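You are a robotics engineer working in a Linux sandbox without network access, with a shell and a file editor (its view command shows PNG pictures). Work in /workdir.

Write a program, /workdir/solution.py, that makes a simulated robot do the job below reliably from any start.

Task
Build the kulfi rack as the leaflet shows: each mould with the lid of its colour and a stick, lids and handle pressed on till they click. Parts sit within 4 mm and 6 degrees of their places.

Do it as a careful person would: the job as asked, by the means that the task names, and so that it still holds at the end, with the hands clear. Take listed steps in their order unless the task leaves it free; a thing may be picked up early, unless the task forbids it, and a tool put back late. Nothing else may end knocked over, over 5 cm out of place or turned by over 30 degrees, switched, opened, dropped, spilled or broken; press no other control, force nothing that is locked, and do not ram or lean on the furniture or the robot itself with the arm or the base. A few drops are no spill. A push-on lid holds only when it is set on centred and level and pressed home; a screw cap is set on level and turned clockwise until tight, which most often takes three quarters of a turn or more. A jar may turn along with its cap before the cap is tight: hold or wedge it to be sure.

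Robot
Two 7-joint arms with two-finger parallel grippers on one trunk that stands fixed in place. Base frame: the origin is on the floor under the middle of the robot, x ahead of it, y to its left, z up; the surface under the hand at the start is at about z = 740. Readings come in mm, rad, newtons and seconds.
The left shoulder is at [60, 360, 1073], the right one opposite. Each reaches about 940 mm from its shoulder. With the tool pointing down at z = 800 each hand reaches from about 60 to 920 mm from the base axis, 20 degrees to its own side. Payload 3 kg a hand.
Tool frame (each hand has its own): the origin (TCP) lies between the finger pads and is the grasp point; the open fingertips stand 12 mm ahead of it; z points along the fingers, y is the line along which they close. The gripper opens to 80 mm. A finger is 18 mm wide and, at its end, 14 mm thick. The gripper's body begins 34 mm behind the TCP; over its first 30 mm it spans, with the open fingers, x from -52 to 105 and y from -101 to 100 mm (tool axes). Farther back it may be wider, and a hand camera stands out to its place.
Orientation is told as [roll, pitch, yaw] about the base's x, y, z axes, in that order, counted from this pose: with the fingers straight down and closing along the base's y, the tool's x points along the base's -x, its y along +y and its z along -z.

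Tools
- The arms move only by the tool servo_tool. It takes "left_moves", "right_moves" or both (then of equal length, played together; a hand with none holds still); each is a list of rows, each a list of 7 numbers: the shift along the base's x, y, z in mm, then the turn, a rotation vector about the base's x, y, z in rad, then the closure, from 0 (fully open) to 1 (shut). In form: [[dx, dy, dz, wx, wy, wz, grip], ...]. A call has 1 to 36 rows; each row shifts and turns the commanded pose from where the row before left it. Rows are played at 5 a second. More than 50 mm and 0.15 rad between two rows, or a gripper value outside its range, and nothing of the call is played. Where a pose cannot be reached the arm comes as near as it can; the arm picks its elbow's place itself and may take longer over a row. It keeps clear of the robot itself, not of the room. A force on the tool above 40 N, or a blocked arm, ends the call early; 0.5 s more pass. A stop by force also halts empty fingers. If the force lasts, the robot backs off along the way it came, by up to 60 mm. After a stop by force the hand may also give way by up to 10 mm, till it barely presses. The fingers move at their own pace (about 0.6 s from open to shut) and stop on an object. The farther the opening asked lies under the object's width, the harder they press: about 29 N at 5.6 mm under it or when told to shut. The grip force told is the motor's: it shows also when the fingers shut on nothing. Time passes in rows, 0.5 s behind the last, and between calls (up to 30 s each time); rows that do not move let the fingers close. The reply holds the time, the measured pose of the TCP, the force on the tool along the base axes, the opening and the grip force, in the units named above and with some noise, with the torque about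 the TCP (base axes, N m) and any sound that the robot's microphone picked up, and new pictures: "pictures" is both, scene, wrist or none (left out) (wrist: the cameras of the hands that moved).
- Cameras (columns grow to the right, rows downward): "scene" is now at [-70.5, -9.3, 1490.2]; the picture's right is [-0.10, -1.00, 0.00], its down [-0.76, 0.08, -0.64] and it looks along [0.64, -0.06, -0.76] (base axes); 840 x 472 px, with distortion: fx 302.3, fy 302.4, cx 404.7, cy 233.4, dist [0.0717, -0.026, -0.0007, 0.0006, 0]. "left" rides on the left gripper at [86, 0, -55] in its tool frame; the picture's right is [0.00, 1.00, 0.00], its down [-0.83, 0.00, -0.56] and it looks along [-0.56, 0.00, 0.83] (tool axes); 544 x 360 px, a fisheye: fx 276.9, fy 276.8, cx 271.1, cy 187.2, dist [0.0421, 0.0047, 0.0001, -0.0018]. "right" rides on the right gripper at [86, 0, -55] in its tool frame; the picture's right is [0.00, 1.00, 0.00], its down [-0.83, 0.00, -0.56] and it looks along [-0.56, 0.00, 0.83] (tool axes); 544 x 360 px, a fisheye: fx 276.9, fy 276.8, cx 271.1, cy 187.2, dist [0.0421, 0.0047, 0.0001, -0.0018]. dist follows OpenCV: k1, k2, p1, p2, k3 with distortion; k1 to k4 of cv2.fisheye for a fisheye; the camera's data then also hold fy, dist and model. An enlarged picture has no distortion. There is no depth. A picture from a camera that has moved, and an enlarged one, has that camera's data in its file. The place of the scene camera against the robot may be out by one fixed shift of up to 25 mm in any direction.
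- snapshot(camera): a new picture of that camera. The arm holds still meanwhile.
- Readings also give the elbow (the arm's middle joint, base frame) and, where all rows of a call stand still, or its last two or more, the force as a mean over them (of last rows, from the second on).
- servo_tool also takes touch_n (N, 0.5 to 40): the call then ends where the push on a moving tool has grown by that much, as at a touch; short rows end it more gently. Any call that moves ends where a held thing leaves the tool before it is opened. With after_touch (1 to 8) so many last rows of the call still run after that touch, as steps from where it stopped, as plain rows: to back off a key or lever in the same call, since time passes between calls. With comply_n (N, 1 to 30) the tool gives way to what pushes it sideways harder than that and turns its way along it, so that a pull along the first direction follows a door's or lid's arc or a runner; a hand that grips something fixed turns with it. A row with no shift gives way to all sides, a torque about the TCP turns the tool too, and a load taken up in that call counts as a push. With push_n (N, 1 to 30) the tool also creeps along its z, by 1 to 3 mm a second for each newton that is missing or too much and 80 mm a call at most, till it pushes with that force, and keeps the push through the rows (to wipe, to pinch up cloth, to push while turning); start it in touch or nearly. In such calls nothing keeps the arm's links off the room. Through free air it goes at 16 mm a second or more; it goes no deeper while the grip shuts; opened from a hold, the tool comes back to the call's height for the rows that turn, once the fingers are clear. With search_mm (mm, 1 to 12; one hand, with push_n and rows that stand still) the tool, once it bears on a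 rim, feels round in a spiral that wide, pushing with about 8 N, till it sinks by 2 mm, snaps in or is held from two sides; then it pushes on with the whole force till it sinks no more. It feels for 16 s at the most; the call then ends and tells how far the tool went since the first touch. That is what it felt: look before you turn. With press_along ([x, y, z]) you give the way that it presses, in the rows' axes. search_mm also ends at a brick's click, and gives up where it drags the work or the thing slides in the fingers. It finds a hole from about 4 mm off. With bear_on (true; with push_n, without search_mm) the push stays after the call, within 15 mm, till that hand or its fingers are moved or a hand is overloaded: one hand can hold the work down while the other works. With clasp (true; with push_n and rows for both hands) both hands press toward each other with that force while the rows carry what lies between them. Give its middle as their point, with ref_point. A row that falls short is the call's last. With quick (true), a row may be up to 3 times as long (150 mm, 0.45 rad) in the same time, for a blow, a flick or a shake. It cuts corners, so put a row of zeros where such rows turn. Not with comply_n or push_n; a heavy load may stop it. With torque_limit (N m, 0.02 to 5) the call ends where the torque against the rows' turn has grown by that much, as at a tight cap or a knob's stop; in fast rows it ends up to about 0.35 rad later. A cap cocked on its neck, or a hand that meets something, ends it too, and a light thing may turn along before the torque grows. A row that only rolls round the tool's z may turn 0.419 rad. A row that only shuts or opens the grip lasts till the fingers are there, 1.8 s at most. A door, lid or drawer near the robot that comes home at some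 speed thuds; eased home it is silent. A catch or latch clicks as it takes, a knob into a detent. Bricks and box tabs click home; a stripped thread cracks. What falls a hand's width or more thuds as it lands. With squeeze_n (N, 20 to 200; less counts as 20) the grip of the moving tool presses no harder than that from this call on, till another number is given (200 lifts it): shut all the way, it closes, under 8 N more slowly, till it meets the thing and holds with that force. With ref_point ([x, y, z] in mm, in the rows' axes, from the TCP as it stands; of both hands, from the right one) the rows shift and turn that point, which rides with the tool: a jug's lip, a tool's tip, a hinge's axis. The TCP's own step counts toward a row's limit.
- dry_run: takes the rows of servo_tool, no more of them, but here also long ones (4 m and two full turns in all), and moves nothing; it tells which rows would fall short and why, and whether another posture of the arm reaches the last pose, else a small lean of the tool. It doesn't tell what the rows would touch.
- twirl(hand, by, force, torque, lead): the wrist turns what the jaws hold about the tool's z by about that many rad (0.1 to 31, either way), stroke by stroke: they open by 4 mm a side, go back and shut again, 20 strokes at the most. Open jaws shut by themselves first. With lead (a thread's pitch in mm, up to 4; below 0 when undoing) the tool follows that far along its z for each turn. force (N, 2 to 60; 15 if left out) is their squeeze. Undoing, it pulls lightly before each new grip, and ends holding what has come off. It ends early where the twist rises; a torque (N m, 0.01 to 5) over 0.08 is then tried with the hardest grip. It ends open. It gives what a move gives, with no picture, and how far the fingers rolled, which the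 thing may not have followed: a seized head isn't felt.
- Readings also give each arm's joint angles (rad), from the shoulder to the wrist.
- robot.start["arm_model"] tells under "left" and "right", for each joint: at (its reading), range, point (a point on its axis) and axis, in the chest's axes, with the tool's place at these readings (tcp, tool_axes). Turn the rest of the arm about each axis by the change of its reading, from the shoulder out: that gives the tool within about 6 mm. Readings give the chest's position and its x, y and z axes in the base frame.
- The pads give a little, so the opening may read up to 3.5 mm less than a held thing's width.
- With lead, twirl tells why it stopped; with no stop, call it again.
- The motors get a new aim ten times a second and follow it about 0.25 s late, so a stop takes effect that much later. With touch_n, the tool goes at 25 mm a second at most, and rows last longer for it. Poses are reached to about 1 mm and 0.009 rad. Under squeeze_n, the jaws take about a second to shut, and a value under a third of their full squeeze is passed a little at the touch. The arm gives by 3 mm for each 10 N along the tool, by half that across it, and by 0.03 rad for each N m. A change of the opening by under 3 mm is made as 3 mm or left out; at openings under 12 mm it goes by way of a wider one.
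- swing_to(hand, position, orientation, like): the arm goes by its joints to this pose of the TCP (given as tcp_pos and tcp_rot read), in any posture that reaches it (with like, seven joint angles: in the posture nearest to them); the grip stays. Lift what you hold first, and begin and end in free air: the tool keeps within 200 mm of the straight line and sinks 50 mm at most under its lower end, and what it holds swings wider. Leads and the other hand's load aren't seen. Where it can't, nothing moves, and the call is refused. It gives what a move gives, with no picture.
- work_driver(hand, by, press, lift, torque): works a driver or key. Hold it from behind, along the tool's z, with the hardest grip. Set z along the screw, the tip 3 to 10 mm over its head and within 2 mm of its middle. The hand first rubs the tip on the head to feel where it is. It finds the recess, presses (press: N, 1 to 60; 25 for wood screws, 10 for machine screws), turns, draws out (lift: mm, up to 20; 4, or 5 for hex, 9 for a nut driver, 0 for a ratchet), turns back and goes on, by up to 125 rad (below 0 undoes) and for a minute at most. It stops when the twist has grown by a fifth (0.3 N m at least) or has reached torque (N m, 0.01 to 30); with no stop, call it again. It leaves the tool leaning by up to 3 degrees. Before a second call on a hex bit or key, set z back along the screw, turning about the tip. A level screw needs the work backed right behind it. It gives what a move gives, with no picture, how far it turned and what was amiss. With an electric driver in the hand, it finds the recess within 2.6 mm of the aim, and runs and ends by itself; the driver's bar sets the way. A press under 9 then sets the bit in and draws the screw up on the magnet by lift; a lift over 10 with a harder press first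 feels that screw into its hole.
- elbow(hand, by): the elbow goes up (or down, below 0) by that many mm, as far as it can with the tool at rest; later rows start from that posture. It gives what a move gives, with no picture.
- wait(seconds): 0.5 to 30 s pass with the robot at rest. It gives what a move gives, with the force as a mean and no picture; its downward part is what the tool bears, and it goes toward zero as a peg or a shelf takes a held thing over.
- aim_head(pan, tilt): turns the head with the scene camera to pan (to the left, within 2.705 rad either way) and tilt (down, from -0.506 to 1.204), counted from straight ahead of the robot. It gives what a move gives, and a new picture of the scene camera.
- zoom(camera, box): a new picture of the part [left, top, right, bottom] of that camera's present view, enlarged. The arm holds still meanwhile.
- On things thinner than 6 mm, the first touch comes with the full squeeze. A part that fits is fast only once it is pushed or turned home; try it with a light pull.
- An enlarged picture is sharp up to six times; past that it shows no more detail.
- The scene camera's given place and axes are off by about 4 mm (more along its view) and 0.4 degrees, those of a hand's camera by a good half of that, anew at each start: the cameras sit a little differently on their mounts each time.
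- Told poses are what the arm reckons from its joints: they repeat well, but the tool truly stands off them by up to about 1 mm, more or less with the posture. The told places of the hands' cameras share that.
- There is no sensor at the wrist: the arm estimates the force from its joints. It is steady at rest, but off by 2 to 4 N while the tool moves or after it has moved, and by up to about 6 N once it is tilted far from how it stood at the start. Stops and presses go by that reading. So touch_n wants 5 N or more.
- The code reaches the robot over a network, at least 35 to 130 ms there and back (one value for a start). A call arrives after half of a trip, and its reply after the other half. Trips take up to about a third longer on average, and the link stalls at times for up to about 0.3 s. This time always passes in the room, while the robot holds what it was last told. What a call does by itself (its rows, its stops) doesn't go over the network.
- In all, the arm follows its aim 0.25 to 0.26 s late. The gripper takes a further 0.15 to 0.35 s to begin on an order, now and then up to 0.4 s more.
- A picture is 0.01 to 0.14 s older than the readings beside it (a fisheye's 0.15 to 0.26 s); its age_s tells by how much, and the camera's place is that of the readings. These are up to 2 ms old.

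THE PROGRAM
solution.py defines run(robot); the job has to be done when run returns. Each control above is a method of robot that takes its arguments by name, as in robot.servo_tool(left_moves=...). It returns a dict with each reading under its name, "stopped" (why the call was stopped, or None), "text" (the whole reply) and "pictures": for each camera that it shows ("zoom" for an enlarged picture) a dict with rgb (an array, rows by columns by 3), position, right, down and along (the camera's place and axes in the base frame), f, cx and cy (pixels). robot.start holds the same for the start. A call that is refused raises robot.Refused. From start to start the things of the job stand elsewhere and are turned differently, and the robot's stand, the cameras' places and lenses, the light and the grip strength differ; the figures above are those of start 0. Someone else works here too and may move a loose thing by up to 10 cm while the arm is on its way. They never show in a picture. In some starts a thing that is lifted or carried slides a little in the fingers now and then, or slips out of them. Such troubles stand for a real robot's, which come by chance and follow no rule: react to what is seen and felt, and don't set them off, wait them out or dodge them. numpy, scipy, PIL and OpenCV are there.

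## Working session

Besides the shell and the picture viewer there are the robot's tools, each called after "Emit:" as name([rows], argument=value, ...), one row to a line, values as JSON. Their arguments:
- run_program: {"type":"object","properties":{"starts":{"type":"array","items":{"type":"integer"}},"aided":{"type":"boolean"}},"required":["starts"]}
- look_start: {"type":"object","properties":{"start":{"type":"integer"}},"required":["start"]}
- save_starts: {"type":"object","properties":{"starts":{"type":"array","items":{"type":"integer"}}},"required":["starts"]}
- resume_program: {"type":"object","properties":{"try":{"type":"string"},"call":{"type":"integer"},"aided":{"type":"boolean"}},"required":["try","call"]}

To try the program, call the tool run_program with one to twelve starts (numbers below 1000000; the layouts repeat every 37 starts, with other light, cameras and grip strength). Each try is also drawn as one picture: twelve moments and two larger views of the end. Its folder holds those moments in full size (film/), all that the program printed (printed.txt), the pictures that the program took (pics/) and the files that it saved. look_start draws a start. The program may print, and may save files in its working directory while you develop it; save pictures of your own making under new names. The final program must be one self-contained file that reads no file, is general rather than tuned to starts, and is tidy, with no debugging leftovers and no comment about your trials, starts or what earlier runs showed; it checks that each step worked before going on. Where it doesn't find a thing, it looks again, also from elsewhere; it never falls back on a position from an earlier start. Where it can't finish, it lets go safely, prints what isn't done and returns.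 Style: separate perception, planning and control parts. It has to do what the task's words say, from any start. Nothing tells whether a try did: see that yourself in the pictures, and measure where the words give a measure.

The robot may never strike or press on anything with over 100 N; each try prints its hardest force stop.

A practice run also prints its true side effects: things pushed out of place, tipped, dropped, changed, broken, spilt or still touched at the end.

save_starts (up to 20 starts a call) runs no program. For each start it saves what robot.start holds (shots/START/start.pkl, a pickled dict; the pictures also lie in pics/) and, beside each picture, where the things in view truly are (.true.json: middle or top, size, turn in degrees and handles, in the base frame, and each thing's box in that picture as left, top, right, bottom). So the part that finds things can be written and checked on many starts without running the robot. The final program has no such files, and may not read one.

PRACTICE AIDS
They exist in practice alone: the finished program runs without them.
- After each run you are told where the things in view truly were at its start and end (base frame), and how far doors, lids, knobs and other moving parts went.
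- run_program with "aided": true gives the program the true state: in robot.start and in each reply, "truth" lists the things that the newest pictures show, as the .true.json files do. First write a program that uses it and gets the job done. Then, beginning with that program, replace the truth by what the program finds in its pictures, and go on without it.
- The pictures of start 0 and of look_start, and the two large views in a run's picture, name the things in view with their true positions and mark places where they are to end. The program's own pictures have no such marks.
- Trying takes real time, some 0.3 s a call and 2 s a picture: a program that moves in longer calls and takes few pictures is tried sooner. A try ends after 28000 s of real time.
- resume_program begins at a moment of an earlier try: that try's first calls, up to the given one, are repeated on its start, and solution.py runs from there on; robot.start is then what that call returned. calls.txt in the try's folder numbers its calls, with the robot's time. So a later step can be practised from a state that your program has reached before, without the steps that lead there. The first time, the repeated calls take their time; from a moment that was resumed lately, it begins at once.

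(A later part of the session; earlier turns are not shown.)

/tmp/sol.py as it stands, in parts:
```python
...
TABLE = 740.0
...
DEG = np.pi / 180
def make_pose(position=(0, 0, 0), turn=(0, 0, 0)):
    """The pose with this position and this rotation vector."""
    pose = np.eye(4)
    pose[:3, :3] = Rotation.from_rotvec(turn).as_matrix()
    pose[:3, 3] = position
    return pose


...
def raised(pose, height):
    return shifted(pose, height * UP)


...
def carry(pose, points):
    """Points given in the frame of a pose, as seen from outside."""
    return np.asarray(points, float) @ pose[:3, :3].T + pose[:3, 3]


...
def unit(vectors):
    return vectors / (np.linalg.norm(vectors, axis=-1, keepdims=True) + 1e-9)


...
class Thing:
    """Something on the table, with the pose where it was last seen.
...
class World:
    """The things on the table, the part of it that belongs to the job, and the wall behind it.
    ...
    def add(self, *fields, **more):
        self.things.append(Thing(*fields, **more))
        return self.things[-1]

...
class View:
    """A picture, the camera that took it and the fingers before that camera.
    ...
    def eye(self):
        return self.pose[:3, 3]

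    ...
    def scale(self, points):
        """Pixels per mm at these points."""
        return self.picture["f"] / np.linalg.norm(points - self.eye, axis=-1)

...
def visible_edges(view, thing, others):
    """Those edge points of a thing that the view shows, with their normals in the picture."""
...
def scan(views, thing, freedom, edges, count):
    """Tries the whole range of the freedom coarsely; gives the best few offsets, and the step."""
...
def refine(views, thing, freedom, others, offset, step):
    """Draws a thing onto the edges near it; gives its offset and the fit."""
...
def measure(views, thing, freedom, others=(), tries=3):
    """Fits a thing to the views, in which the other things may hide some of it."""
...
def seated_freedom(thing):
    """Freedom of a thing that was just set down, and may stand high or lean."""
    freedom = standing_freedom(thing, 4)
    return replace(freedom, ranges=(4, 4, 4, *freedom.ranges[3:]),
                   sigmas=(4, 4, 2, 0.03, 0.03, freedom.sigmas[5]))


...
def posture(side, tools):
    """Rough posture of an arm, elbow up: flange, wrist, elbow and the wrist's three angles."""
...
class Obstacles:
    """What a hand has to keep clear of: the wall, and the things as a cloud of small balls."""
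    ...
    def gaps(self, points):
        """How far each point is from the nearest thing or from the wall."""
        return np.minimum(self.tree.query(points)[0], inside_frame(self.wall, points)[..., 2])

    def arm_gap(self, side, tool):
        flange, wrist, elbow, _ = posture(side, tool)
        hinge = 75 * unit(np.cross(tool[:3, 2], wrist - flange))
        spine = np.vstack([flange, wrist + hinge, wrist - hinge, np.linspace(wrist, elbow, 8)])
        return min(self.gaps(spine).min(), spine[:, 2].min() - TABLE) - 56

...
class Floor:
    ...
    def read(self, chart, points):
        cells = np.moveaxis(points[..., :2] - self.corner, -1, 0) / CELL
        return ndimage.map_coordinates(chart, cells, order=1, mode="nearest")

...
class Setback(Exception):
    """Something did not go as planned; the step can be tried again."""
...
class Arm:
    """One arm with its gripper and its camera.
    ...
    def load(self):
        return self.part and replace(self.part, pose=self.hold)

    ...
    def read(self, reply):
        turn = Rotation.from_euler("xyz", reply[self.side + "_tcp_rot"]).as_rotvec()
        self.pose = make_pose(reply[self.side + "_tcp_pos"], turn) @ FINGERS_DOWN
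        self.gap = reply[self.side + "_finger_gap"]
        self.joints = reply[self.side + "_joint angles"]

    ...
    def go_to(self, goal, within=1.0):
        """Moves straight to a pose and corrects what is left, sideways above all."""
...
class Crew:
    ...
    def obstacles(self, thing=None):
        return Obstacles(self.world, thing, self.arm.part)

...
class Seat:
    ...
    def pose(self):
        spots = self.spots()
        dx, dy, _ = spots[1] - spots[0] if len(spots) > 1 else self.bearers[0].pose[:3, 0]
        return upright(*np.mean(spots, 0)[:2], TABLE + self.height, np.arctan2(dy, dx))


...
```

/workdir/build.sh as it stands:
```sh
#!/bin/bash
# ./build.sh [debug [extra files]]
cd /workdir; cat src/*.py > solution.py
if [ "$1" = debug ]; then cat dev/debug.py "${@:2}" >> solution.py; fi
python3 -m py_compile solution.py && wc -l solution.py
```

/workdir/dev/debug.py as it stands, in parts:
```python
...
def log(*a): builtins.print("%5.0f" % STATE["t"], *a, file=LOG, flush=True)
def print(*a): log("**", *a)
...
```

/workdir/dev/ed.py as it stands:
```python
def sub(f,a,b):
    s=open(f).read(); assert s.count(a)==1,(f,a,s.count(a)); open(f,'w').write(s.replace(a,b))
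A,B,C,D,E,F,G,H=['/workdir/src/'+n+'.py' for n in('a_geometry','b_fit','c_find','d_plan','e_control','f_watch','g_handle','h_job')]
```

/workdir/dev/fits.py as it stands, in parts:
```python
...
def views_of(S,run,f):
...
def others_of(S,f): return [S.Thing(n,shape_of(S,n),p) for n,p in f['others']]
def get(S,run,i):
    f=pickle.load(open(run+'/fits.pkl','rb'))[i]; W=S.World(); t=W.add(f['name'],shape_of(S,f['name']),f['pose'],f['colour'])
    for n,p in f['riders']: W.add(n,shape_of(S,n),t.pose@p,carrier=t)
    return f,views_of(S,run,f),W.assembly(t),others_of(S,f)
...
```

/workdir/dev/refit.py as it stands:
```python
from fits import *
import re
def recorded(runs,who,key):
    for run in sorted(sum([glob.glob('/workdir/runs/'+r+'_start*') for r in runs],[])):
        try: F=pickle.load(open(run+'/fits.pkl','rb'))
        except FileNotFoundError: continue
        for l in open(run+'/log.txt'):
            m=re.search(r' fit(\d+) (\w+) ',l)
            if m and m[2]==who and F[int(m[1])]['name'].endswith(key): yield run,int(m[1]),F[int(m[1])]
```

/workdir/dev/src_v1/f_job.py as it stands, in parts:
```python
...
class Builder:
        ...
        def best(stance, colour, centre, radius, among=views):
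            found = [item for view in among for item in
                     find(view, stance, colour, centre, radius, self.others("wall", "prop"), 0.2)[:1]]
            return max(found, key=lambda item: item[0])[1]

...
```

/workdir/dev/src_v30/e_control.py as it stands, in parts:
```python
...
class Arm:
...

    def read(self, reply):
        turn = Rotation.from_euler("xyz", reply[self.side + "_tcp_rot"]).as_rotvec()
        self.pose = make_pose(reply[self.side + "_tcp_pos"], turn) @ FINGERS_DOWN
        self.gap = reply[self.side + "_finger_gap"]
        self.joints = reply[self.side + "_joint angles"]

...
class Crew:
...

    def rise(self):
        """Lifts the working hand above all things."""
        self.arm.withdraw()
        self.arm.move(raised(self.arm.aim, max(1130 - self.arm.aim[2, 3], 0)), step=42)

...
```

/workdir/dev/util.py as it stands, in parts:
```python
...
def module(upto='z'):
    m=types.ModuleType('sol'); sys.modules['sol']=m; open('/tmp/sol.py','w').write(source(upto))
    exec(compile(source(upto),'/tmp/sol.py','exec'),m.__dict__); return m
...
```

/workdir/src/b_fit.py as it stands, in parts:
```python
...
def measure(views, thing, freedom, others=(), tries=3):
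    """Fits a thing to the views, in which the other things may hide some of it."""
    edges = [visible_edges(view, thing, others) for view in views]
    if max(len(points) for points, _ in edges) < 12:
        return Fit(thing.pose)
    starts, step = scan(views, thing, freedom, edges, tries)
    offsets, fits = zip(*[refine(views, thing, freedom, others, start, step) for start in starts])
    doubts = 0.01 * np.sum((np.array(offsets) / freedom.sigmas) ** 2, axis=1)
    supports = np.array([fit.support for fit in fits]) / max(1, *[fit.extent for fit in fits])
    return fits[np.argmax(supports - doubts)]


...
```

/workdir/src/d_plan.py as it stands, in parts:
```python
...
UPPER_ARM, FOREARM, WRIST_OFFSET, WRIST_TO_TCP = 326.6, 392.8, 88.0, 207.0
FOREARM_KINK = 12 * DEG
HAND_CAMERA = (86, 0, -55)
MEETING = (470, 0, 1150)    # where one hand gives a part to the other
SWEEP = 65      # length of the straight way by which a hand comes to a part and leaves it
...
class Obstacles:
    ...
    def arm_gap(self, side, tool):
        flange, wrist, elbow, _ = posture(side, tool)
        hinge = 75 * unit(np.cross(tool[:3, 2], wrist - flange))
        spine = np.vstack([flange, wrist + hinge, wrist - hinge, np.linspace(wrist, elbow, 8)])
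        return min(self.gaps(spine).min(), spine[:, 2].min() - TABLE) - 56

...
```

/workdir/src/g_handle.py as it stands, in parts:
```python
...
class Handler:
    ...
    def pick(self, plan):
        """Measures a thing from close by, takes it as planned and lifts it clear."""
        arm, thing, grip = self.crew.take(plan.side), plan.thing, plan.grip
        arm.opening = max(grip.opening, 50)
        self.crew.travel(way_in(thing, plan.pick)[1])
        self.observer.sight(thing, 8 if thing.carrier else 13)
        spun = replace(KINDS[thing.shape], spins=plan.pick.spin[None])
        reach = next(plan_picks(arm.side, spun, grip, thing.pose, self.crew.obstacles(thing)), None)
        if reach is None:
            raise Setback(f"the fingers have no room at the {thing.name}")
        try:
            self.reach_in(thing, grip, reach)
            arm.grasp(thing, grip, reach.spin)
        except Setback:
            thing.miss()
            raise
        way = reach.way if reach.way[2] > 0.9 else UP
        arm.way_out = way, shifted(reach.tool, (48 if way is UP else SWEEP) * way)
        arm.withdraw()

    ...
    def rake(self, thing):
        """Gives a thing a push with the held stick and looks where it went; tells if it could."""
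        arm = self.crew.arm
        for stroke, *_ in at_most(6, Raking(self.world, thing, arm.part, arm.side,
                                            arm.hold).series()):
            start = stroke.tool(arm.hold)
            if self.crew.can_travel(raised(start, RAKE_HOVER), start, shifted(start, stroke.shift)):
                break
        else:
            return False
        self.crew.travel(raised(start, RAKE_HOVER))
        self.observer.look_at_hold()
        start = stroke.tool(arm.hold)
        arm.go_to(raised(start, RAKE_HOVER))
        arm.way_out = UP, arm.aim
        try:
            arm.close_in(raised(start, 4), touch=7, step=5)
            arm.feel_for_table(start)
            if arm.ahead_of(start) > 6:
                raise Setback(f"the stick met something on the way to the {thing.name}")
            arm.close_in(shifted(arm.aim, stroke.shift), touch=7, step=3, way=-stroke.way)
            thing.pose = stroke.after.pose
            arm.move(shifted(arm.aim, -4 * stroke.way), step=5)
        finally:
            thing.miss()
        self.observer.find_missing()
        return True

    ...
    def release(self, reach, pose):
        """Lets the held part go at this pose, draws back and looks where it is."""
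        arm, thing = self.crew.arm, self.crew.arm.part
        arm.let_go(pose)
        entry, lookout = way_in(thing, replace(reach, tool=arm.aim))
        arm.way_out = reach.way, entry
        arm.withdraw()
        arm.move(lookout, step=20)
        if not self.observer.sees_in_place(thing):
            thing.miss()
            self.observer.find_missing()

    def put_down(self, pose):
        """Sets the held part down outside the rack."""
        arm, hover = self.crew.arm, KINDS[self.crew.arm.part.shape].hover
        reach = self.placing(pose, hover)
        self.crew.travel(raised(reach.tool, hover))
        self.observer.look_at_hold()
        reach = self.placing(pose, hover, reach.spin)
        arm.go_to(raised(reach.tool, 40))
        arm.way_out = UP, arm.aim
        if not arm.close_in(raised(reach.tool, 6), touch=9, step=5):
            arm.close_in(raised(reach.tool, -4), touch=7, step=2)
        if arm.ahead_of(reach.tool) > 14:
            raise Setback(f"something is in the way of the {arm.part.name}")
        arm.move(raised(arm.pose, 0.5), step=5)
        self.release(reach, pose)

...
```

View /workdir/runs/033_start122/film.png

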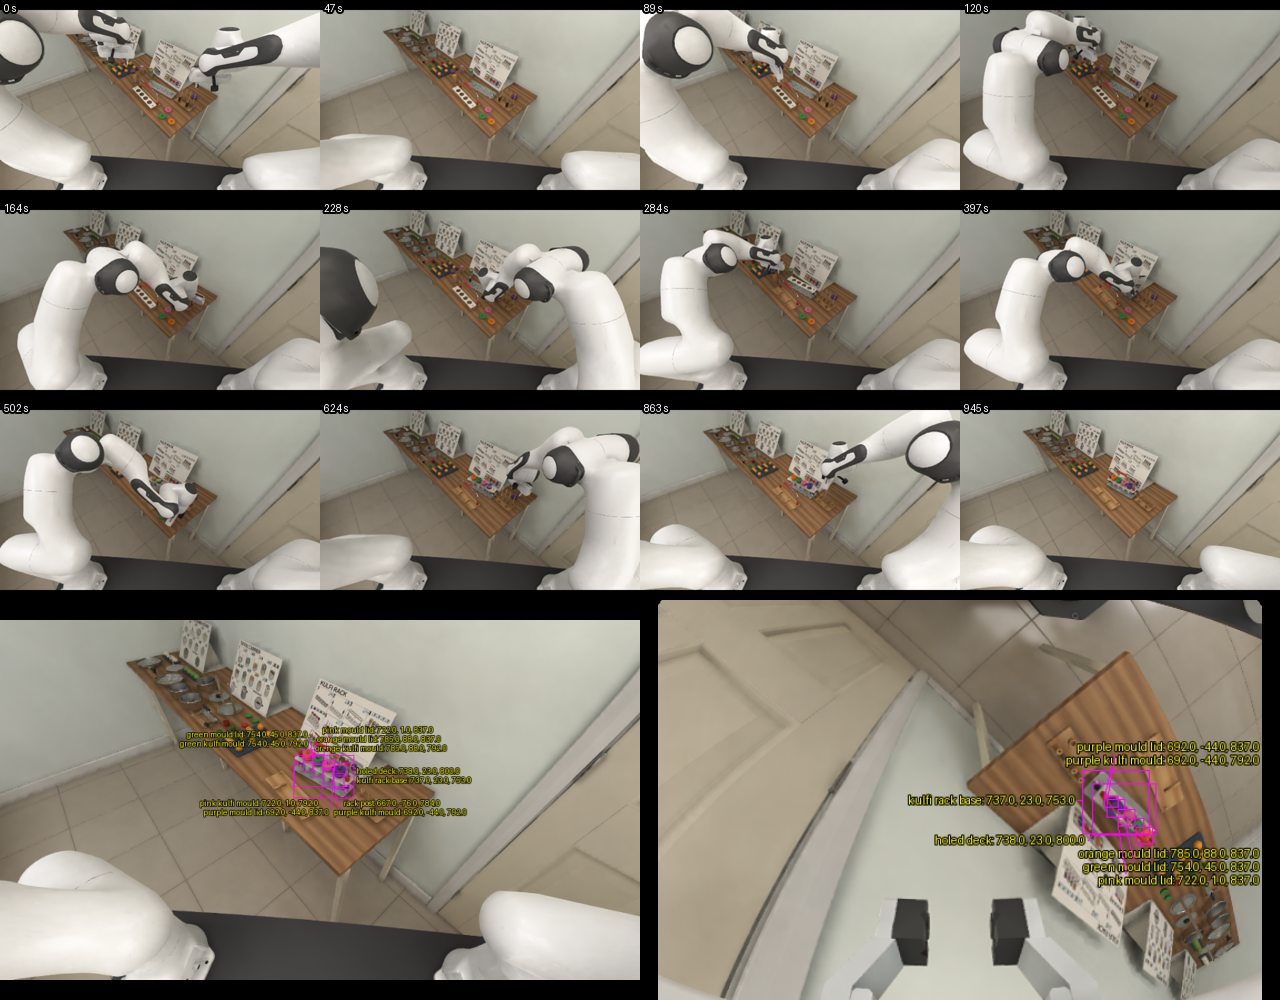

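```bash
cd /workdir; grep "leant" runs/017_start2/log.txt runs/023_start11/log.txt | sed 's/  */ /g' | cut -c1-260; cat dev/util.py | head -30; ls shots | head -3; cat dev/jt.py | head -40; grep -E "STEP" runs/033_start122/log.txt | head -9
```

```text
runs/017_start2/log.txt: 88 #30 l 3 {'push_n': 12, 'search_mm': 4, 'press_along': [0, 0, -1]} [793.1 153.1 791. ] [ -0.3 -29.2 15.5] F [-1.8 -0.3 -0.1] gap 18.1 the left tool went since the first touch: [1.7, -0.1, -12.0] the left forearm leant on something, u
runs/017_start2/log.txt: 89 #31 l 2 [793.2 152.9 791. ] [ -0.2 -29.2 15.5] F [-2. -0.5 0. ] gap 18.1 the left forearm leant on something, up to 7 N stops so far: 1
runs/023_start11/log.txt: 339 #163 l 6 {'touch_n': 10} [954.6 220.4 826.9] [ -0.2 -49.5 -18.4] F [-0.1 0.3 0.4] gap 62.2 the left forearm leant on something, up to 23 N
runs/023_start11/log.txt: 340 #164 l 4 [952.5 220.2 837.6] [ -0.2 -49. -18.5] F [-1.3 -0.2 -0.1] gap 62.2 the left forearm leant on something, up to 23 N
import sys, json, glob, types, numpy as np, cv2
sys.path.insert(0,'/workdir')
def source(upto='z'):
    return ''.join(open(f).read() for f in sorted(glob.glob('/workdir/src/*.py')) if f.split('/')[-1][0]<=upto)
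def module(upto='z'):
    m=types.ModuleType('sol'); sys.modules['sol']=m; open('/tmp/sol.py','w').write(source(upto))
    exec(compile(source(upto),'/tmp/sol.py','exec'),m.__dict__); return m
def load(p):
    p=p[:-4] if p.endswith('.png') else p
    d=json.load(open(p+'.json')); d={k:(np.array(v) if isinstance(v,list) else v) for k,v in d.items()}
    d['rgb']=cv2.imread(p+'.png')[:,:,::-1].copy(); return d
def draw(S,view,items,k=1,text='',crop=False):
    """items: (thing, others)"""
    im=cv2.resize(view.rgb[:,:,::-1].astype(np.uint8),None,fx=k,fy=k,interpolation=cv2.INTER_CUBIC); allp=[]
    for t,o in items:
        P,n=S.visible_edges(view,t,o)
        uv=(view.project(S.carry(t.pose,P))+0.5)*k-0.5; allp.append(uv)
        for u in uv: cv2.circle(im,(int(round(u[0]*16)),int(round(u[1]*16))),14,(255,255,0),-1,cv2.LINE_AA,4)
    if crop and len(np.vstack(allp)):
        a=np.vstack(allp); c=(a.min(0)+a.max(0))/2; h=(a.max(0)-a.min(0)).max()/2+15
        im=cv2.getRectSubPix(im,(int(2*h),int(2*h)),tuple(map(float,c)))
    if crop: im=cv2.resize(im,(crop,crop),interpolation=cv2.INTER_AREA)
    cv2.putText(im,text,(3,14),0,0.5,(0,0,0),3); cv2.putText(im,text,(3,14),0,0.5,(0,255,255),1)
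    return im
def sheet(ims,cols,out='/tmp/m.png',w=None):
    if w: ims=[cv2.resize(i,(w,int(w*i.shape[0]/i.shape[1])),interpolation=cv2.INTER_AREA) for i in ims]
    h=max(i.shape[0] for i in ims); w=max(i.shape[1] for i in ims); rows=-(-len(ims)//cols)
    M=np.zeros((rows*h,cols*w,3),np.uint8)
    for n,i in enumerate(ims): M[n//cols*h:n//cols*h+i.shape[0],n%cols*w:n%cols*w+i.shape[1]]=i
    cv2.imwrite(out,M)
0
1
10
import pickle,sys,numpy as np
np.set_printoptions(precision=0,suppress=True,linewidth=200)
J=pickle.load(open(f'/workdir/runs/{sys.argv[1]}/joints.pkl','rb')); last={}
a,b=int(sys.argv[2]),int(sys.argv[3])
for n,h,p,rot,q,e,tq,ff in J:
    q=np.degrees(q)
    if a<=n<=b and (h not in last or abs(q-last[h]).max()>12): print(n,h[0],np.array(p),np.degrees(rot),q,np.array(e)); last[h]=q
  155 STEP left post l-21:17 [ 545.2 -172.4  782.3]
  203 STEP right post r-28:8 [ 597.4 -122.8  782.1]
  242 STEP deck l-14/:34 [623.3 158.6 764.5]
  279 STEP orange mould l-7:2 [812.7 261.2 782.7]
  310 STEP green mould l-28:15 [907.3 125.8 782.7]
  343 STEP pink mould l-49:55 [956.6 217.6 782.7]
  369 STEP purple mould l-21:5 [884.6 288.7 782.7]
  404 STEP pink mould l+63:46 ASIDE [794.  271.5 740. ] [957.  217.6 782.8]
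  456 STEP pink mould l-14:3 [794.  271.5 782.6]
```

```bash
cd /workdir/dev; cat > t42.py <<'EOF'
from refit import *
np.set_printoptions(precision=0,suppress=True,linewidth=200)
S=module(); R=S.Rotation
st=pickle.load(open('/workdir/shots/0/start.pkl','rb')); AM=st['arm_model']; chest=np.array(st['chest position'])
def fk(side,q):
    M=AM[side]; T=np.eye(4); out=[]
    js=M['joints'] if 'joints' in M else M
    for j,a in zip(js,q):
        p,ax=np.array(j['point']),np.array(j['axis']); out.append((S.carry(T,p)+chest,T[:3,:3]@ax))
        T=T@S.make_pose(p)@S.make_pose(turn=ax*(a-j['at']))@S.make_pose(-p)
    return out,S.carry(T,M['tcp'])+chest
if __name__=='__main__':
    print({k:(v if k!='joints' else v[0]) for k,v in AM['left'].items()})
    run='/workdir/runs/033_start122'
    f,vs,t,o=get(S,run,127); w=S.World(); w.things=o; ob=S.Obstacles(w)
    for j in pickle.load(open(run+'/joints.pkl','rb')):
        if j[0] in (169,170):
            J,tcp=fk('left',j[4]); print(j[0],tcp,j[2])
            for p,a in J[3:]: print('   ',p,a*100)
            tool=S.make_pose(j[2],R.from_euler('xyz',j[3]).as_rotvec())@S.FINGERS_DOWN
            fl,wr,el,ang=S.posture('left',tool); print(' model',fl,wr,el,np.degrees(ang),'gap',ob.arm_gap('left',tool))
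            wrist,h=J[5]
            for s in (-75,0,75):
                p=wrist+s*h; print('  hinge',p,sorted((round(np.linalg.norm(x.points-p,axis=1).min()),x.name) for x in o)[:3])
            for p in np.linspace(wrist,J[3][0],6): print('  arm',p,sorted((round(np.linalg.norm(x.points-p,axis=1).min()),x.name) for x in o)[:2])
EOF
python3 t42.py
```

```text
{'at': [0.50056, -0.06248, 0.11606, 2.21465, 0.00855, 0.9896, 0.61052], 'range': [[-2.86234, 2.86234], [-1.72788, 1.72788], [-2.86234, 2.86234], [0.10472, 3.03687], [-2.86234, 2.86234], [-0.57596, 3.12414], [-3.64774, 2.07694]], 'point': [[60.0, 360.0, 0.0], [60.0, 360.0, 0.0], [42.7, 369.5, 315.4], [109.9, 321.8, 320.5], [409.3, 111.0, 178.4], [409.3, 111.0, 178.4], [481.3, 60.5, 71.4]], 'axis': [[0.0, 0.0, -1.0], [0.4799, 0.8773, 0.0], [0.0547, -0.0299, -0.9981], [0.578, 0.816, 0.0072], [-0.6841, 0.4797, 0.5495], [0.5742, 0.8187, 0.0], [0.0005, -0.0003, 1.0]], 'slides': [False, False, False, False, False, False, False], 'tcp': [481.2, 60.6, -28.6], 'tool_axes': [[-1.0, 0.0011, 0.0005], [0.0011, 1.0, 0.0003], [-0.0005, 0.0003, -1.0]]}Traceback (most recent call last):
  File "/workdir/dev/t42.py", line 18, in <module>
    J,tcp=fk('left',j[4]); print(j[0],tcp,j[2])
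          ~~^^^^^^^^^^^^^
  File "/workdir/dev/t42.py", line 9, in fk
    p,ax=np.array(j['point']),np.array(j['axis']); out.append((S.carry(T,p)+chest,T[:3,:3]@ax))
                  ~^^^^^^^^^
TypeError: string indices must be integers, not 'str'
```

```bash
cd /workdir/dev; python3 - <<'EOF'
s=open('t42.py').read()
s=s.replace("js=M['joints'] if 'joints' in M else M","js=[dict(point=p,axis=a,at=t) for p,a,t in zip(M['point'],M['axis'],M['at'])]").replace("    print({k:(v if k!='joints' else v[0]) for k,v in AM['left'].items()})\n","")
open('t42.py','w').write(s)
EOF
python3 t42.py
```

```text
169 [951. 220. 845.] [950.9, 219.9, 845.7]
    [ 385.  360. 1047.] [ -4.  83. -56.]
    [748. 289. 915.] [-82.  29.  49.]
    [748. 289. 915.] [33. 95. -0.]
    [879. 244. 911.] [-71.  25.  66.]
 model [803. 271. 982.] [742. 249. 923.] [ 382.  307. 1070.] [23. 10. 16.] gap 30.919338967123423
  hinge [724. 219. 915.] [(68, 'handle'), (147, 'orange mould'), (149, 'deck')]
  hinge [748. 289. 915.] [(111, 'handle'), (147, 'purple mould'), (172, 'tray')]
  hinge [773. 360. 914.] [(144, 'purple mould'), (176, 'handle'), (200, 'tray')]
  arm [748. 289. 915.] [(111, 'handle'), (147, 'purple mould')]
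  arm [676. 304. 941.] [(152, 'handle'), (200, 'tray')]
  arm [603. 318. 968.] [(213, 'handle'), (245, 'tray')]
  arm [531. 332. 994.] [(270, 'handle'), (296, 'tray')]
  arm [ 458.  346. 1021.] [(333, 'handle'), (352, 'tray')]
  arm [ 385.  360. 1047.] [(397, 'handle'), (410, 'tray')]
170 [956. 221. 834.] [955.8, 220.9, 833.9]
    [ 382.  345. 1021.] [ -6.  81. -59.]
    [750. 284. 899.] [-84.  27.  46.]
    [750. 284. 899.] [28. 96. -6.]
    [883. 245. 898.] [-73.  25.  64.]
 model [805. 272. 966.] [745. 246. 908.] [ 381.  307. 1042.] [25. 11. 15.] gap 17.88970743920285
  hinge [730. 212. 903.] [(54, 'handle'), (134, 'orange mould'), (135, 'deck')]
  hinge [750. 284. 899.] [(98, 'handle'), (137, 'purple mould'), (156, 'tray')]
  hinge [771. 356. 894.] [(132, 'purple mould'), (164, 'handle'), (180, 'tray')]
  arm [750. 284. 899.] [(98, 'handle'), (137, 'purple mould')]
  arm [677. 296. 923.] [(136, 'handle'), (181, 'tray')]
  arm [603. 308. 948.] [(196, 'handle'), (224, 'tray')]
  arm [529. 321. 972.] [(253, 'handle'), (274, 'tray')]
  arm [456. 333. 996.] [(315, 'handle'), (329, 'tray')]
  arm [ 382.  345. 1021.] [(378, 'handle'), (385, 'tray')]
```

```bash
cd /workdir/dev; cat > t43.py <<'EOF'
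from t42 import *
rows=[]
for run in sorted(glob.glob('/workdir/runs/03[23]_start*')):
    try: JJ=pickle.load(open(run+'/joints.pkl','rb'))
    except FileNotFoundError: continue
    for j in JJ:
        J,tcp=fk(j[1],j[4]); wrist,h=J[5]
        if wrist[2]>1010: continue
        tool=S.make_pose(j[2],R.from_euler('xyz',j[3]).as_rotvec())@S.FINGERS_DOWN
        fl,wr,el,ang=S.posture(j[1],tool); hinge=75*S.unit(np.cross(tool[:3,2],wr-fl))
        spine=np.vstack([fl,wr+hinge,wr-hinge,np.linspace(wr,el,8)])
        low=lambda P:P[:,2].min()
        rows.append((run[-3:],j[0],j[1][0],wrist[2],np.linalg.norm(wrist-wr),*[np.linalg.norm(spine-(wrist+s*h),axis=1).min() for s in(-75,75)],low(np.array([wrist-75*h]))-low(spine),low(np.array([wrist+75*h]))-low(spine),np.degrees(j[4][4])))
A=np.array([r[3:] for r in rows]); print(len(A)); print(np.percentile(A,[0,5,50,95,100],axis=0))
seen=set()
for r in sorted(rows,key=lambda r:r[3]):
    if (r[0],r[1]//10) not in seen and len(seen)<22: seen.add((r[0],r[1]//10)); print(r[:3],np.array(r[3:]))
EOF
python3 t43.py; cat t32.py
```

```text
1504
[[ 899.    0.    0.    0.  -21.  -19. -144.]
 [ 941.    2.    2.    2.   -6.   -3.  -67.]
 [ 979.   24.   30.   28.    4.    9.  -18.]
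 [1008.   69.   84.   67.   83.   49.   39.]
 [1010.  173.  117.  116.  148.  105.   91.]]
('122', 170, 'l') [899.  39.  38.  51.  24.  15. -37.]
('122', 208, 'l') [901.  11.  14.  14. 123.  -9.  23.]
('106', 135, 'l') [913.  13.  17.  16.  18.   5. -13.]
('117', 154, 'l') [914.   5.   8.   7.  -4.   9. -12.]
('122', 169, 'l') [915.  42.  36.  56.  19.  18. -40.]
('106', 144, 'l') [922.  22.  29.  28.  -4.  12. -16.]
('112', 89, 'l') [929.  21.  28.  27.   3.   7. -15.]
('113', 91, 'r') [930.  62.  82.  28.   4.  21. -45.]
('121', 83, 'r') [931.  63.  83.  28.  11.  15. -52.]
('106', 78, 'r') [931.  41.  54.  36.   9.  15. -68.]
('106', 80, 'r') [932.  41.  53.  37.  10.  15. -68.]
('109', 83, 'l') [932.  60.  78.  28.  -0.  25.  39.]
('102', 95, 'r') [932.  50.  66.  31.  16.   6. -35.]
('112', 147, 'l') [933.  16.  20.  20.  31.  -0.  -7.]
('112', 98, 'l') [934.  15.  20.  20.  48.  -2.  -5.]
('112', 100, 'l') [934.  15.  20.  20.  48.  -2.  -5.]
('122', 216, 'l') [936.  11.  14.  15. 139.  12.  25.]
('120', 116, 'l') [936.  22.  29.  28.  40.  -0.  21.]
('123', 80, 'r') [937.  48.  63.  32.  -4.  33. -59.]
('123', 78, 'r') [937.  48.  62.  32.  -4.  33. -59.]
('109', 1020, 'l') [937.  45.  59.  34.   8.  -0.  32.]
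('105', 167, 'l') [937.  21.  27.  28.  -8.  13. -27.]
from w import *
for i in map(int,sys.argv[1:]):
    try: W,th=real(i)
    except KeyError: W,th=layout(i)
    t0=time.time(); out=[]
    for n,kind,goal in steps(th):
        if n not in th: out.append('?'); continue
        out.append(plan(W,kind,th[n],goal)); th[n].pose=goal
    print(i,' '.join(out),'%.0fs'%(time.time()-t0),flush=True)
```

```bash
cd /workdir/dev; cat > t44.py <<'EOF'
from t42 import *
rows=[]
for run in sorted(glob.glob('/workdir/runs/03[23]_start*')+glob.glob('/workdir/runs/02[3-8]_start*')):
    try: JJ=pickle.load(open(run+'/joints.pkl','rb')); F=pickle.load(open(run+'/fits.pkl','rb'))
    except FileNotFoundError: continue
    calls=np.array([f['calls'][0] for f in F]); cache={}; best={}
    for j in JJ:
        k=np.searchsorted(calls,j[0])-1
        if k<70: continue
        J,tcp=fk(j[1],j[4]); wrist,h=J[5]
        if wrist[2]>1100: continue
        if k not in cache:
            o=[x for x in others_of(S,F[k]) if x.name in('handle','leaflet','stick','holder') or 'mould' in x.name]
            w=S.World(); w.things=o; cache[k]=(o,S.Obstacles(w))
        o,ob=cache[k]
        tool=S.make_pose(j[2],R.from_euler('xyz',j[3]).as_rotvec())@S.FINGERS_DOWN
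        g=[ob.gaps(p).min()-56 for p in (wrist[None]-75*h,wrist[None]+75*h,np.linspace(wrist,J[3][0],8))]
        if min(g)<25:
            p=[wrist-75*h,wrist+75*h,wrist][np.argmin(g)]
            name=min((np.linalg.norm(x.points-p,axis=1).min(),x.name) for x in o)[1]
            r=(min(g),run[-12:],j[0],j[1][0],np.array(g),'model %.0f'%ob.arm_gap(j[1],tool),name,'z%.0f'%wrist[2])
            if j[0]//15 not in best or r[0]<best[j[0]//15][0]: best[j[0]//15]=r
    rows+=best.values()
for r in sorted(rows,key=lambda r:r[0])[:25]: print(*r[1:])
EOF
timeout 550 python3 t44.py
```

```text
032_start113 91 r [ -5. 111.  42.] model 38 stick z930
/023_start11 163 l [-5. 74. 32.] model 13 handle z894
s/024_start2 116 r [ -3. 116.  47.] model 38 stick z932
033_start122 170 l [-2. 76. 42.] model 18 handle z899
/023_start33 269 r [ 3. 25. 11.] model 4 stick z937
/023_start33 270 r [ 4. 27. 13.] model 3 stick z938
032_start107 245 r [ 5. 26. 12.] model 4 stick z939
032_start109 326 l [29.  8. 62.] model 38 leaflet z963
033_start109 357 l [31.  9. 64.] model 39 leaflet z965
032_start106 137 l [12. 31. 34.] model 20 handle z913
/026_start32 138 l [13. 28. 36.] model 17 handle z914
033_start118 98 r [96. 14. 47.] model 112 stick z961
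/026_start29 96 r [ 14. 114.  87.] model 58 leaflet z1006
032_start102 95 r [15. 26. 55.] model 44 stick z932
032_start103 121 r [ 15. 114.  88.] model 59 leaflet z1005
/024_start17 105 r [ 16. 102.  64.] model 57 leaflet z983
/025_start21 92 r [87. 20. 39.] model 110 stick z956
/024_start17 104 r [ 21. 112.  74.] model 68 leaflet z994
/026_start32 150 l [22. 50. 38.] model 23 handle z923
/026_start28 95 r [ 23. 103.  62.] model 41 handle z961
/026_start31 122 r [ 23. 151.  97.] model 60 leaflet z998
032_start103 118 r [ 24. 135.  96.] model 68 leaflet z1028
/028_start13 337 r [76. 24. 44.] model 31 stick z949
```

```bash
cd /workdir/dev; cat > t45.py <<'EOF'
from refit import *
S=module()
def shrunk(v,k):
    p=dict(v.picture); p['rgb']=cv2.resize(p['rgb'],None,fx=1/k,fy=1/k,interpolation=cv2.INTER_AREA)
    for n in('f','cx','cy','fy'):
        if n in p: p[n]=p[n]/k
    w=S.View(p,fingers=v.fingers); w.pose=v.pose; return w
n=0
for run,i,f in recorded(['033'],'sees_in_place','stick'):
    n+=1
    if f['q']>0.5 and n%6: continue
    v,=views_of(S,run,f); o=others_of(S,f); t=S.Thing('stick',S.STICK,f['before']); out=[]
    for k in (1,1.5,2,3):
        x=S.measure([shrunk(v,k)],t,S.seated_freedom(t),o); out.append('%.2f %.1f'%(x.quality,np.linalg.norm(S.replace(t,pose=x.pose).middle-t.middle)))
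    print(run[-3:],i,v.rgb.shape,'scale %.1f'%v.scale(S.carry(t.pose,(0,0,110))),out)
EOF
python3 t45.py
```

```text
111 143 (544, 544, 3) scale 8.1 ['0.12 4.2', '0.07 0.7', '0.64 0.5', '0.62 0.5']
114 161 (544, 544, 3) scale 8.3 ['0.35 9.3', '0.30 9.2', '0.05 1.1', '0.32 9.1']
114 193 (544, 544, 3) scale 8.4 ['0.70 0.3', '0.70 0.3', '0.69 0.3', '0.66 0.2']
115 166 (544, 544, 3) scale 8.2 ['0.36 7.8', '0.34 7.6', '0.39 7.8', '0.14 4.3']
116 169 (544, 544, 3) scale 8.2 ['0.72 0.4', '0.73 0.4', '0.72 0.4', '0.69 0.4']
117 149 (544, 544, 3) scale 8.3 ['0.06 0.0', '0.03 3.6', '0.26 8.5', '0.61 0.8']
117 182 (544, 544, 3) scale 8.4 ['0.74 0.3', '0.74 0.3', '0.73 0.3', '0.71 0.3']
118 153 (544, 544, 3) scale 8.2 ['0.28 8.8', '0.25 8.8', '0.26 8.7', '0.32 8.9']
119 162 (544, 544, 3) scale 8.2 ['0.68 1.0', '0.29 9.3', '0.39 2.1', '0.67 1.0']
120 172 (544, 544, 3) scale 8.2 ['0.79 0.3', '0.77 0.3', '0.76 0.3', '0.74 0.3']
122 178 (544, 544, 3) scale 10.0 ['0.76 0.7', '0.35 5.6', '0.77 0.6', '0.75 0.6']
122 183 (544, 544, 3) scale 6.1 ['0.34 4.5', '0.37 4.5', '0.36 4.5', '0.37 4.5']
123 164 (544, 544, 3) scale 8.4 ['0.76 0.6', '0.76 0.6', '0.75 0.6', '0.72 0.6']
```

```bash
cd /workdir/dev; cat > t46.py <<'EOF'
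from refit import *
np.set_printoptions(precision=2,suppress=True,linewidth=200)
S=module()
for run,i,f in recorded(['033'],'sees_in_place','stick'):
    if f['q']>0.5: continue
    v,=views_of(S,run,f); o=others_of(S,f); t=S.Thing('stick',S.STICK,f['before']); fr=S.seated_freedom(t)
    e=[S.visible_edges(v,t,o)]; starts,step=S.scan([v],t,fr,e,6)
    print(run[-3:],i,len(e[0][0]),'step %.2f'%step)
    for s in [np.zeros(6),*starts]:
        off,x=S.refine([v],t,fr,o,s,step); print('   ',s,'->',off,'q%.2f ext %.0f'%(x.quality,x.extent))
EOF
python3 t46.py | head -40
```

```text
111 143 37 step 2.13
    [0. 0. 0. 0. 0. 0.] -> [ 0.26 -0.6   0.03 -0.   -0.   -0.  ] q0.63 ext 3
    [-4.   -4.   -2.    0.   -0.04  0.  ] -> [-2.66  2.25 -0.02 -0.01 -0.01 -0.  ] q0.12 ext 3
114 161 38 step 2.13
    [0. 0. 0. 0. 0. 0.] -> [ 0.77  0.17  0.24 -0.    0.   -0.  ] q0.66 ext 4
    [-4.    0.   -4.    0.   -0.06  0.  ] -> [-7.35 -0.5  -0.69  0.   -0.04  0.  ] q0.35 ext 3
115 166 37 step 2.13
    [0. 0. 0. 0. 0. 0.] -> [-0.06 -0.32 -0.    0.   -0.   -0.  ] q0.64 ext 3
    [-4.   -2.    0.    0.02 -0.04  0.  ] -> [-5.94 -1.86 -1.03  0.02 -0.03  0.  ] q0.36 ext 3
    [ 2.   -4.   -2.    0.04 -0.02  0.  ] -> [-0.87 -5.83 -1.06  0.03 -0.01 -0.  ] q0.29 ext 3
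117 149 37 step 2.13
    [0. 0. 0. 0. 0. 0.] -> [ 0.76 -0.08  0.24 -0.   -0.   -0.  ] q0.64 ext 3
    [-4.   -2.   -2.    0.   -0.06  0.  ] -> [-0.   -0.01 -0.01  0.    0.   -0.  ] q0.06 ext 3
118 153 37 step 2.13
    [0. 0. 0. 0. 0. 0.] -> [ 0.7  -0.42  0.14 -0.   -0.    0.  ] q0.64 ext 3
    [-4.    2.   -4.    0.   -0.06  0.  ] -> [-6.87  0.3  -0.76 -0.   -0.04 -0.  ] q0.28 ext 3
122 183 36 step 2.13
    [0. 0. 0. 0. 0. 0.] -> [ 0.66  0.3   0.57 -0.    0.   -0.  ] q0.63 ext 4
    [-2.    2.    0.   -0.02 -0.02  0.  ] -> [-2.38  3.15 -0.09 -0.01 -0.01 -0.  ] q0.34 ext 4
```

```bash
cd /workdir/dev; cat > /tmp/e2.py <<'EOF'
from ed import *
sub(B, """    offsets, fits = zip(*[refine(views, thing, freedom, others, start, step) for start in starts])
""", """    offsets, fits = zip(*[refine(views, thing, freedom, others, start, step)
                          for start in (np.zeros(6), *starts)])
""")
sub(D, """FOREARM_KINK = 12 * DEG
""", """FOREARM_KINK = 12 * DEG
ARM_RADIUS, WRIST_BULGE = 56, 75
""")
sub(D, "hinge = 75 * unit(", "hinge = WRIST_BULGE * unit(")
sub(D, "spine[:, 2].min() - TABLE) - 56", "spine[:, 2].min() - TABLE) - ARM_RADIUS")
sub(E, """    def read(self, reply):
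""", """    def forearm(self):
        \"\"\"Points along the middle of the forearm and its bulge, as the joints stand now.\"\"\"
        model, hinges = self.robot.start["arm_model"][self.side], []
        link = make_pose(self.robot.start["chest position"])
        for point, axis, turn in zip(np.array(model["point"]), np.array(model["axis"]),
                                     np.subtract(self.joints, model["at"])):
            hinges.append((carry(link, point), link[:3, :3] @ axis))
            link = link @ make_pose(point, turn * axis) @ make_pose(-point)
        (elbow, _), _, (wrist, across) = hinges[3:6]
        return np.vstack([wrist - WRIST_BULGE * across, np.linspace(wrist, elbow, 8)])

    def read(self, reply):
""")
sub(E, """    def rise(self):
""", """    def check_room(self, goal):
        \"\"\"Makes sure that the forearm, as the arm has set it, stays clear up to a near pose.\"\"\"
        points = self.arm.forearm() + goal[:3, 3] - self.arm.pose[:3, 3]
        if self.obstacles().gaps(points).min() < ARM_RADIUS:
            raise Setback(f"the {self.arm.side} forearm has no room")

    def rise(self):
""")
sub(G, """            raise Setback(f"the fingers have no room at the {thing.name}")
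""", """            raise Setback(f"the fingers have no room at the {thing.name}")
        self.crew.check_room(reach.tool)
""")
sub(G, """        arm = self.crew.arm
        arm.go_to(raised(goal, kind.depth + 6), within=0.5)
""", """        arm = self.crew.arm
        self.crew.check_room(goal)
        arm.go_to(raised(goal, kind.depth + 6), within=0.5)
""")
sub(G, """        arm.go_to(raised(reach.tool, 40))
""", """        self.crew.check_room(reach.tool)
        arm.go_to(raised(reach.tool, 40))
""")
EOF
PYTHONPATH=. python3 /tmp/e2.py; cat > t47.py <<'EOF'
from t42 import *
class Rb: start=st
rows=[]
for run in sorted(glob.glob('/workdir/runs/03[23]_start*')):
    JJ={j[0]:j for j in pickle.load(open(run+'/joints.pkl','rb'))}; F=pickle.load(open(run+'/fits.pkl','rb'))
    lines=open(run+'/log.txt').read().splitlines()
    for n,l in enumerate(lines):
        m=re.search(r' fit(\d+) (sight|measure_hold) ',l)
        if not m or ' fit' in lines[n+1]: continue
        f=F[int(m[1])]; c=f['calls'][0]; prev=[k for k in JJ if k<c]
        if not prev: continue
        j=JJ[max(prev)]; nxt=[]
        for l2 in lines[n+1:]:
            if ' fit' in l2 or 'STEP' in l2: break
            m2=re.search(r'#(\d+) [lr] ',l2)
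            if m2 and 'touch_n' in l2: nxt.append(JJ[int(m2[1])])
        if not nxt: continue
        g=nxt[-1]; a=S.Arm.__new__(S.Arm); a.robot=Rb; a.side=j[1]; a.joints=j[4]
        w=S.World(); w.things=others_of(S,f); ob=S.Obstacles(w)
        pred=ob.gaps(a.forearm()+np.array(g[2])-j[2]).min()-56; a.joints=g[4]; real=ob.gaps(a.forearm()).min()-56
        if min(pred,real)<22: print(run[-12:],c,f['name'],m[2],'pred %.0f real %.0f'%(pred,real))
EOF
python3 t47.py
```

```text
032_start102 93 base sight pred 12 real 15
032_start103 116 base sight pred 13 real 16
032_start106 133 orange mould sight pred 11 real 13
032_start106 141 deck sight pred 21 real 21
032_start107 243 pink lid sight pred 5 real 5
032_start113 89 base sight pred -1 real -5
033_start122 168 pink mould sight pred 0 real -2
```

```bash
cd /workdir; ./build.sh debug; awk 'length>100' src/*.py; cp -r src dev/src_v33
```

```text
2838 solution.py
```

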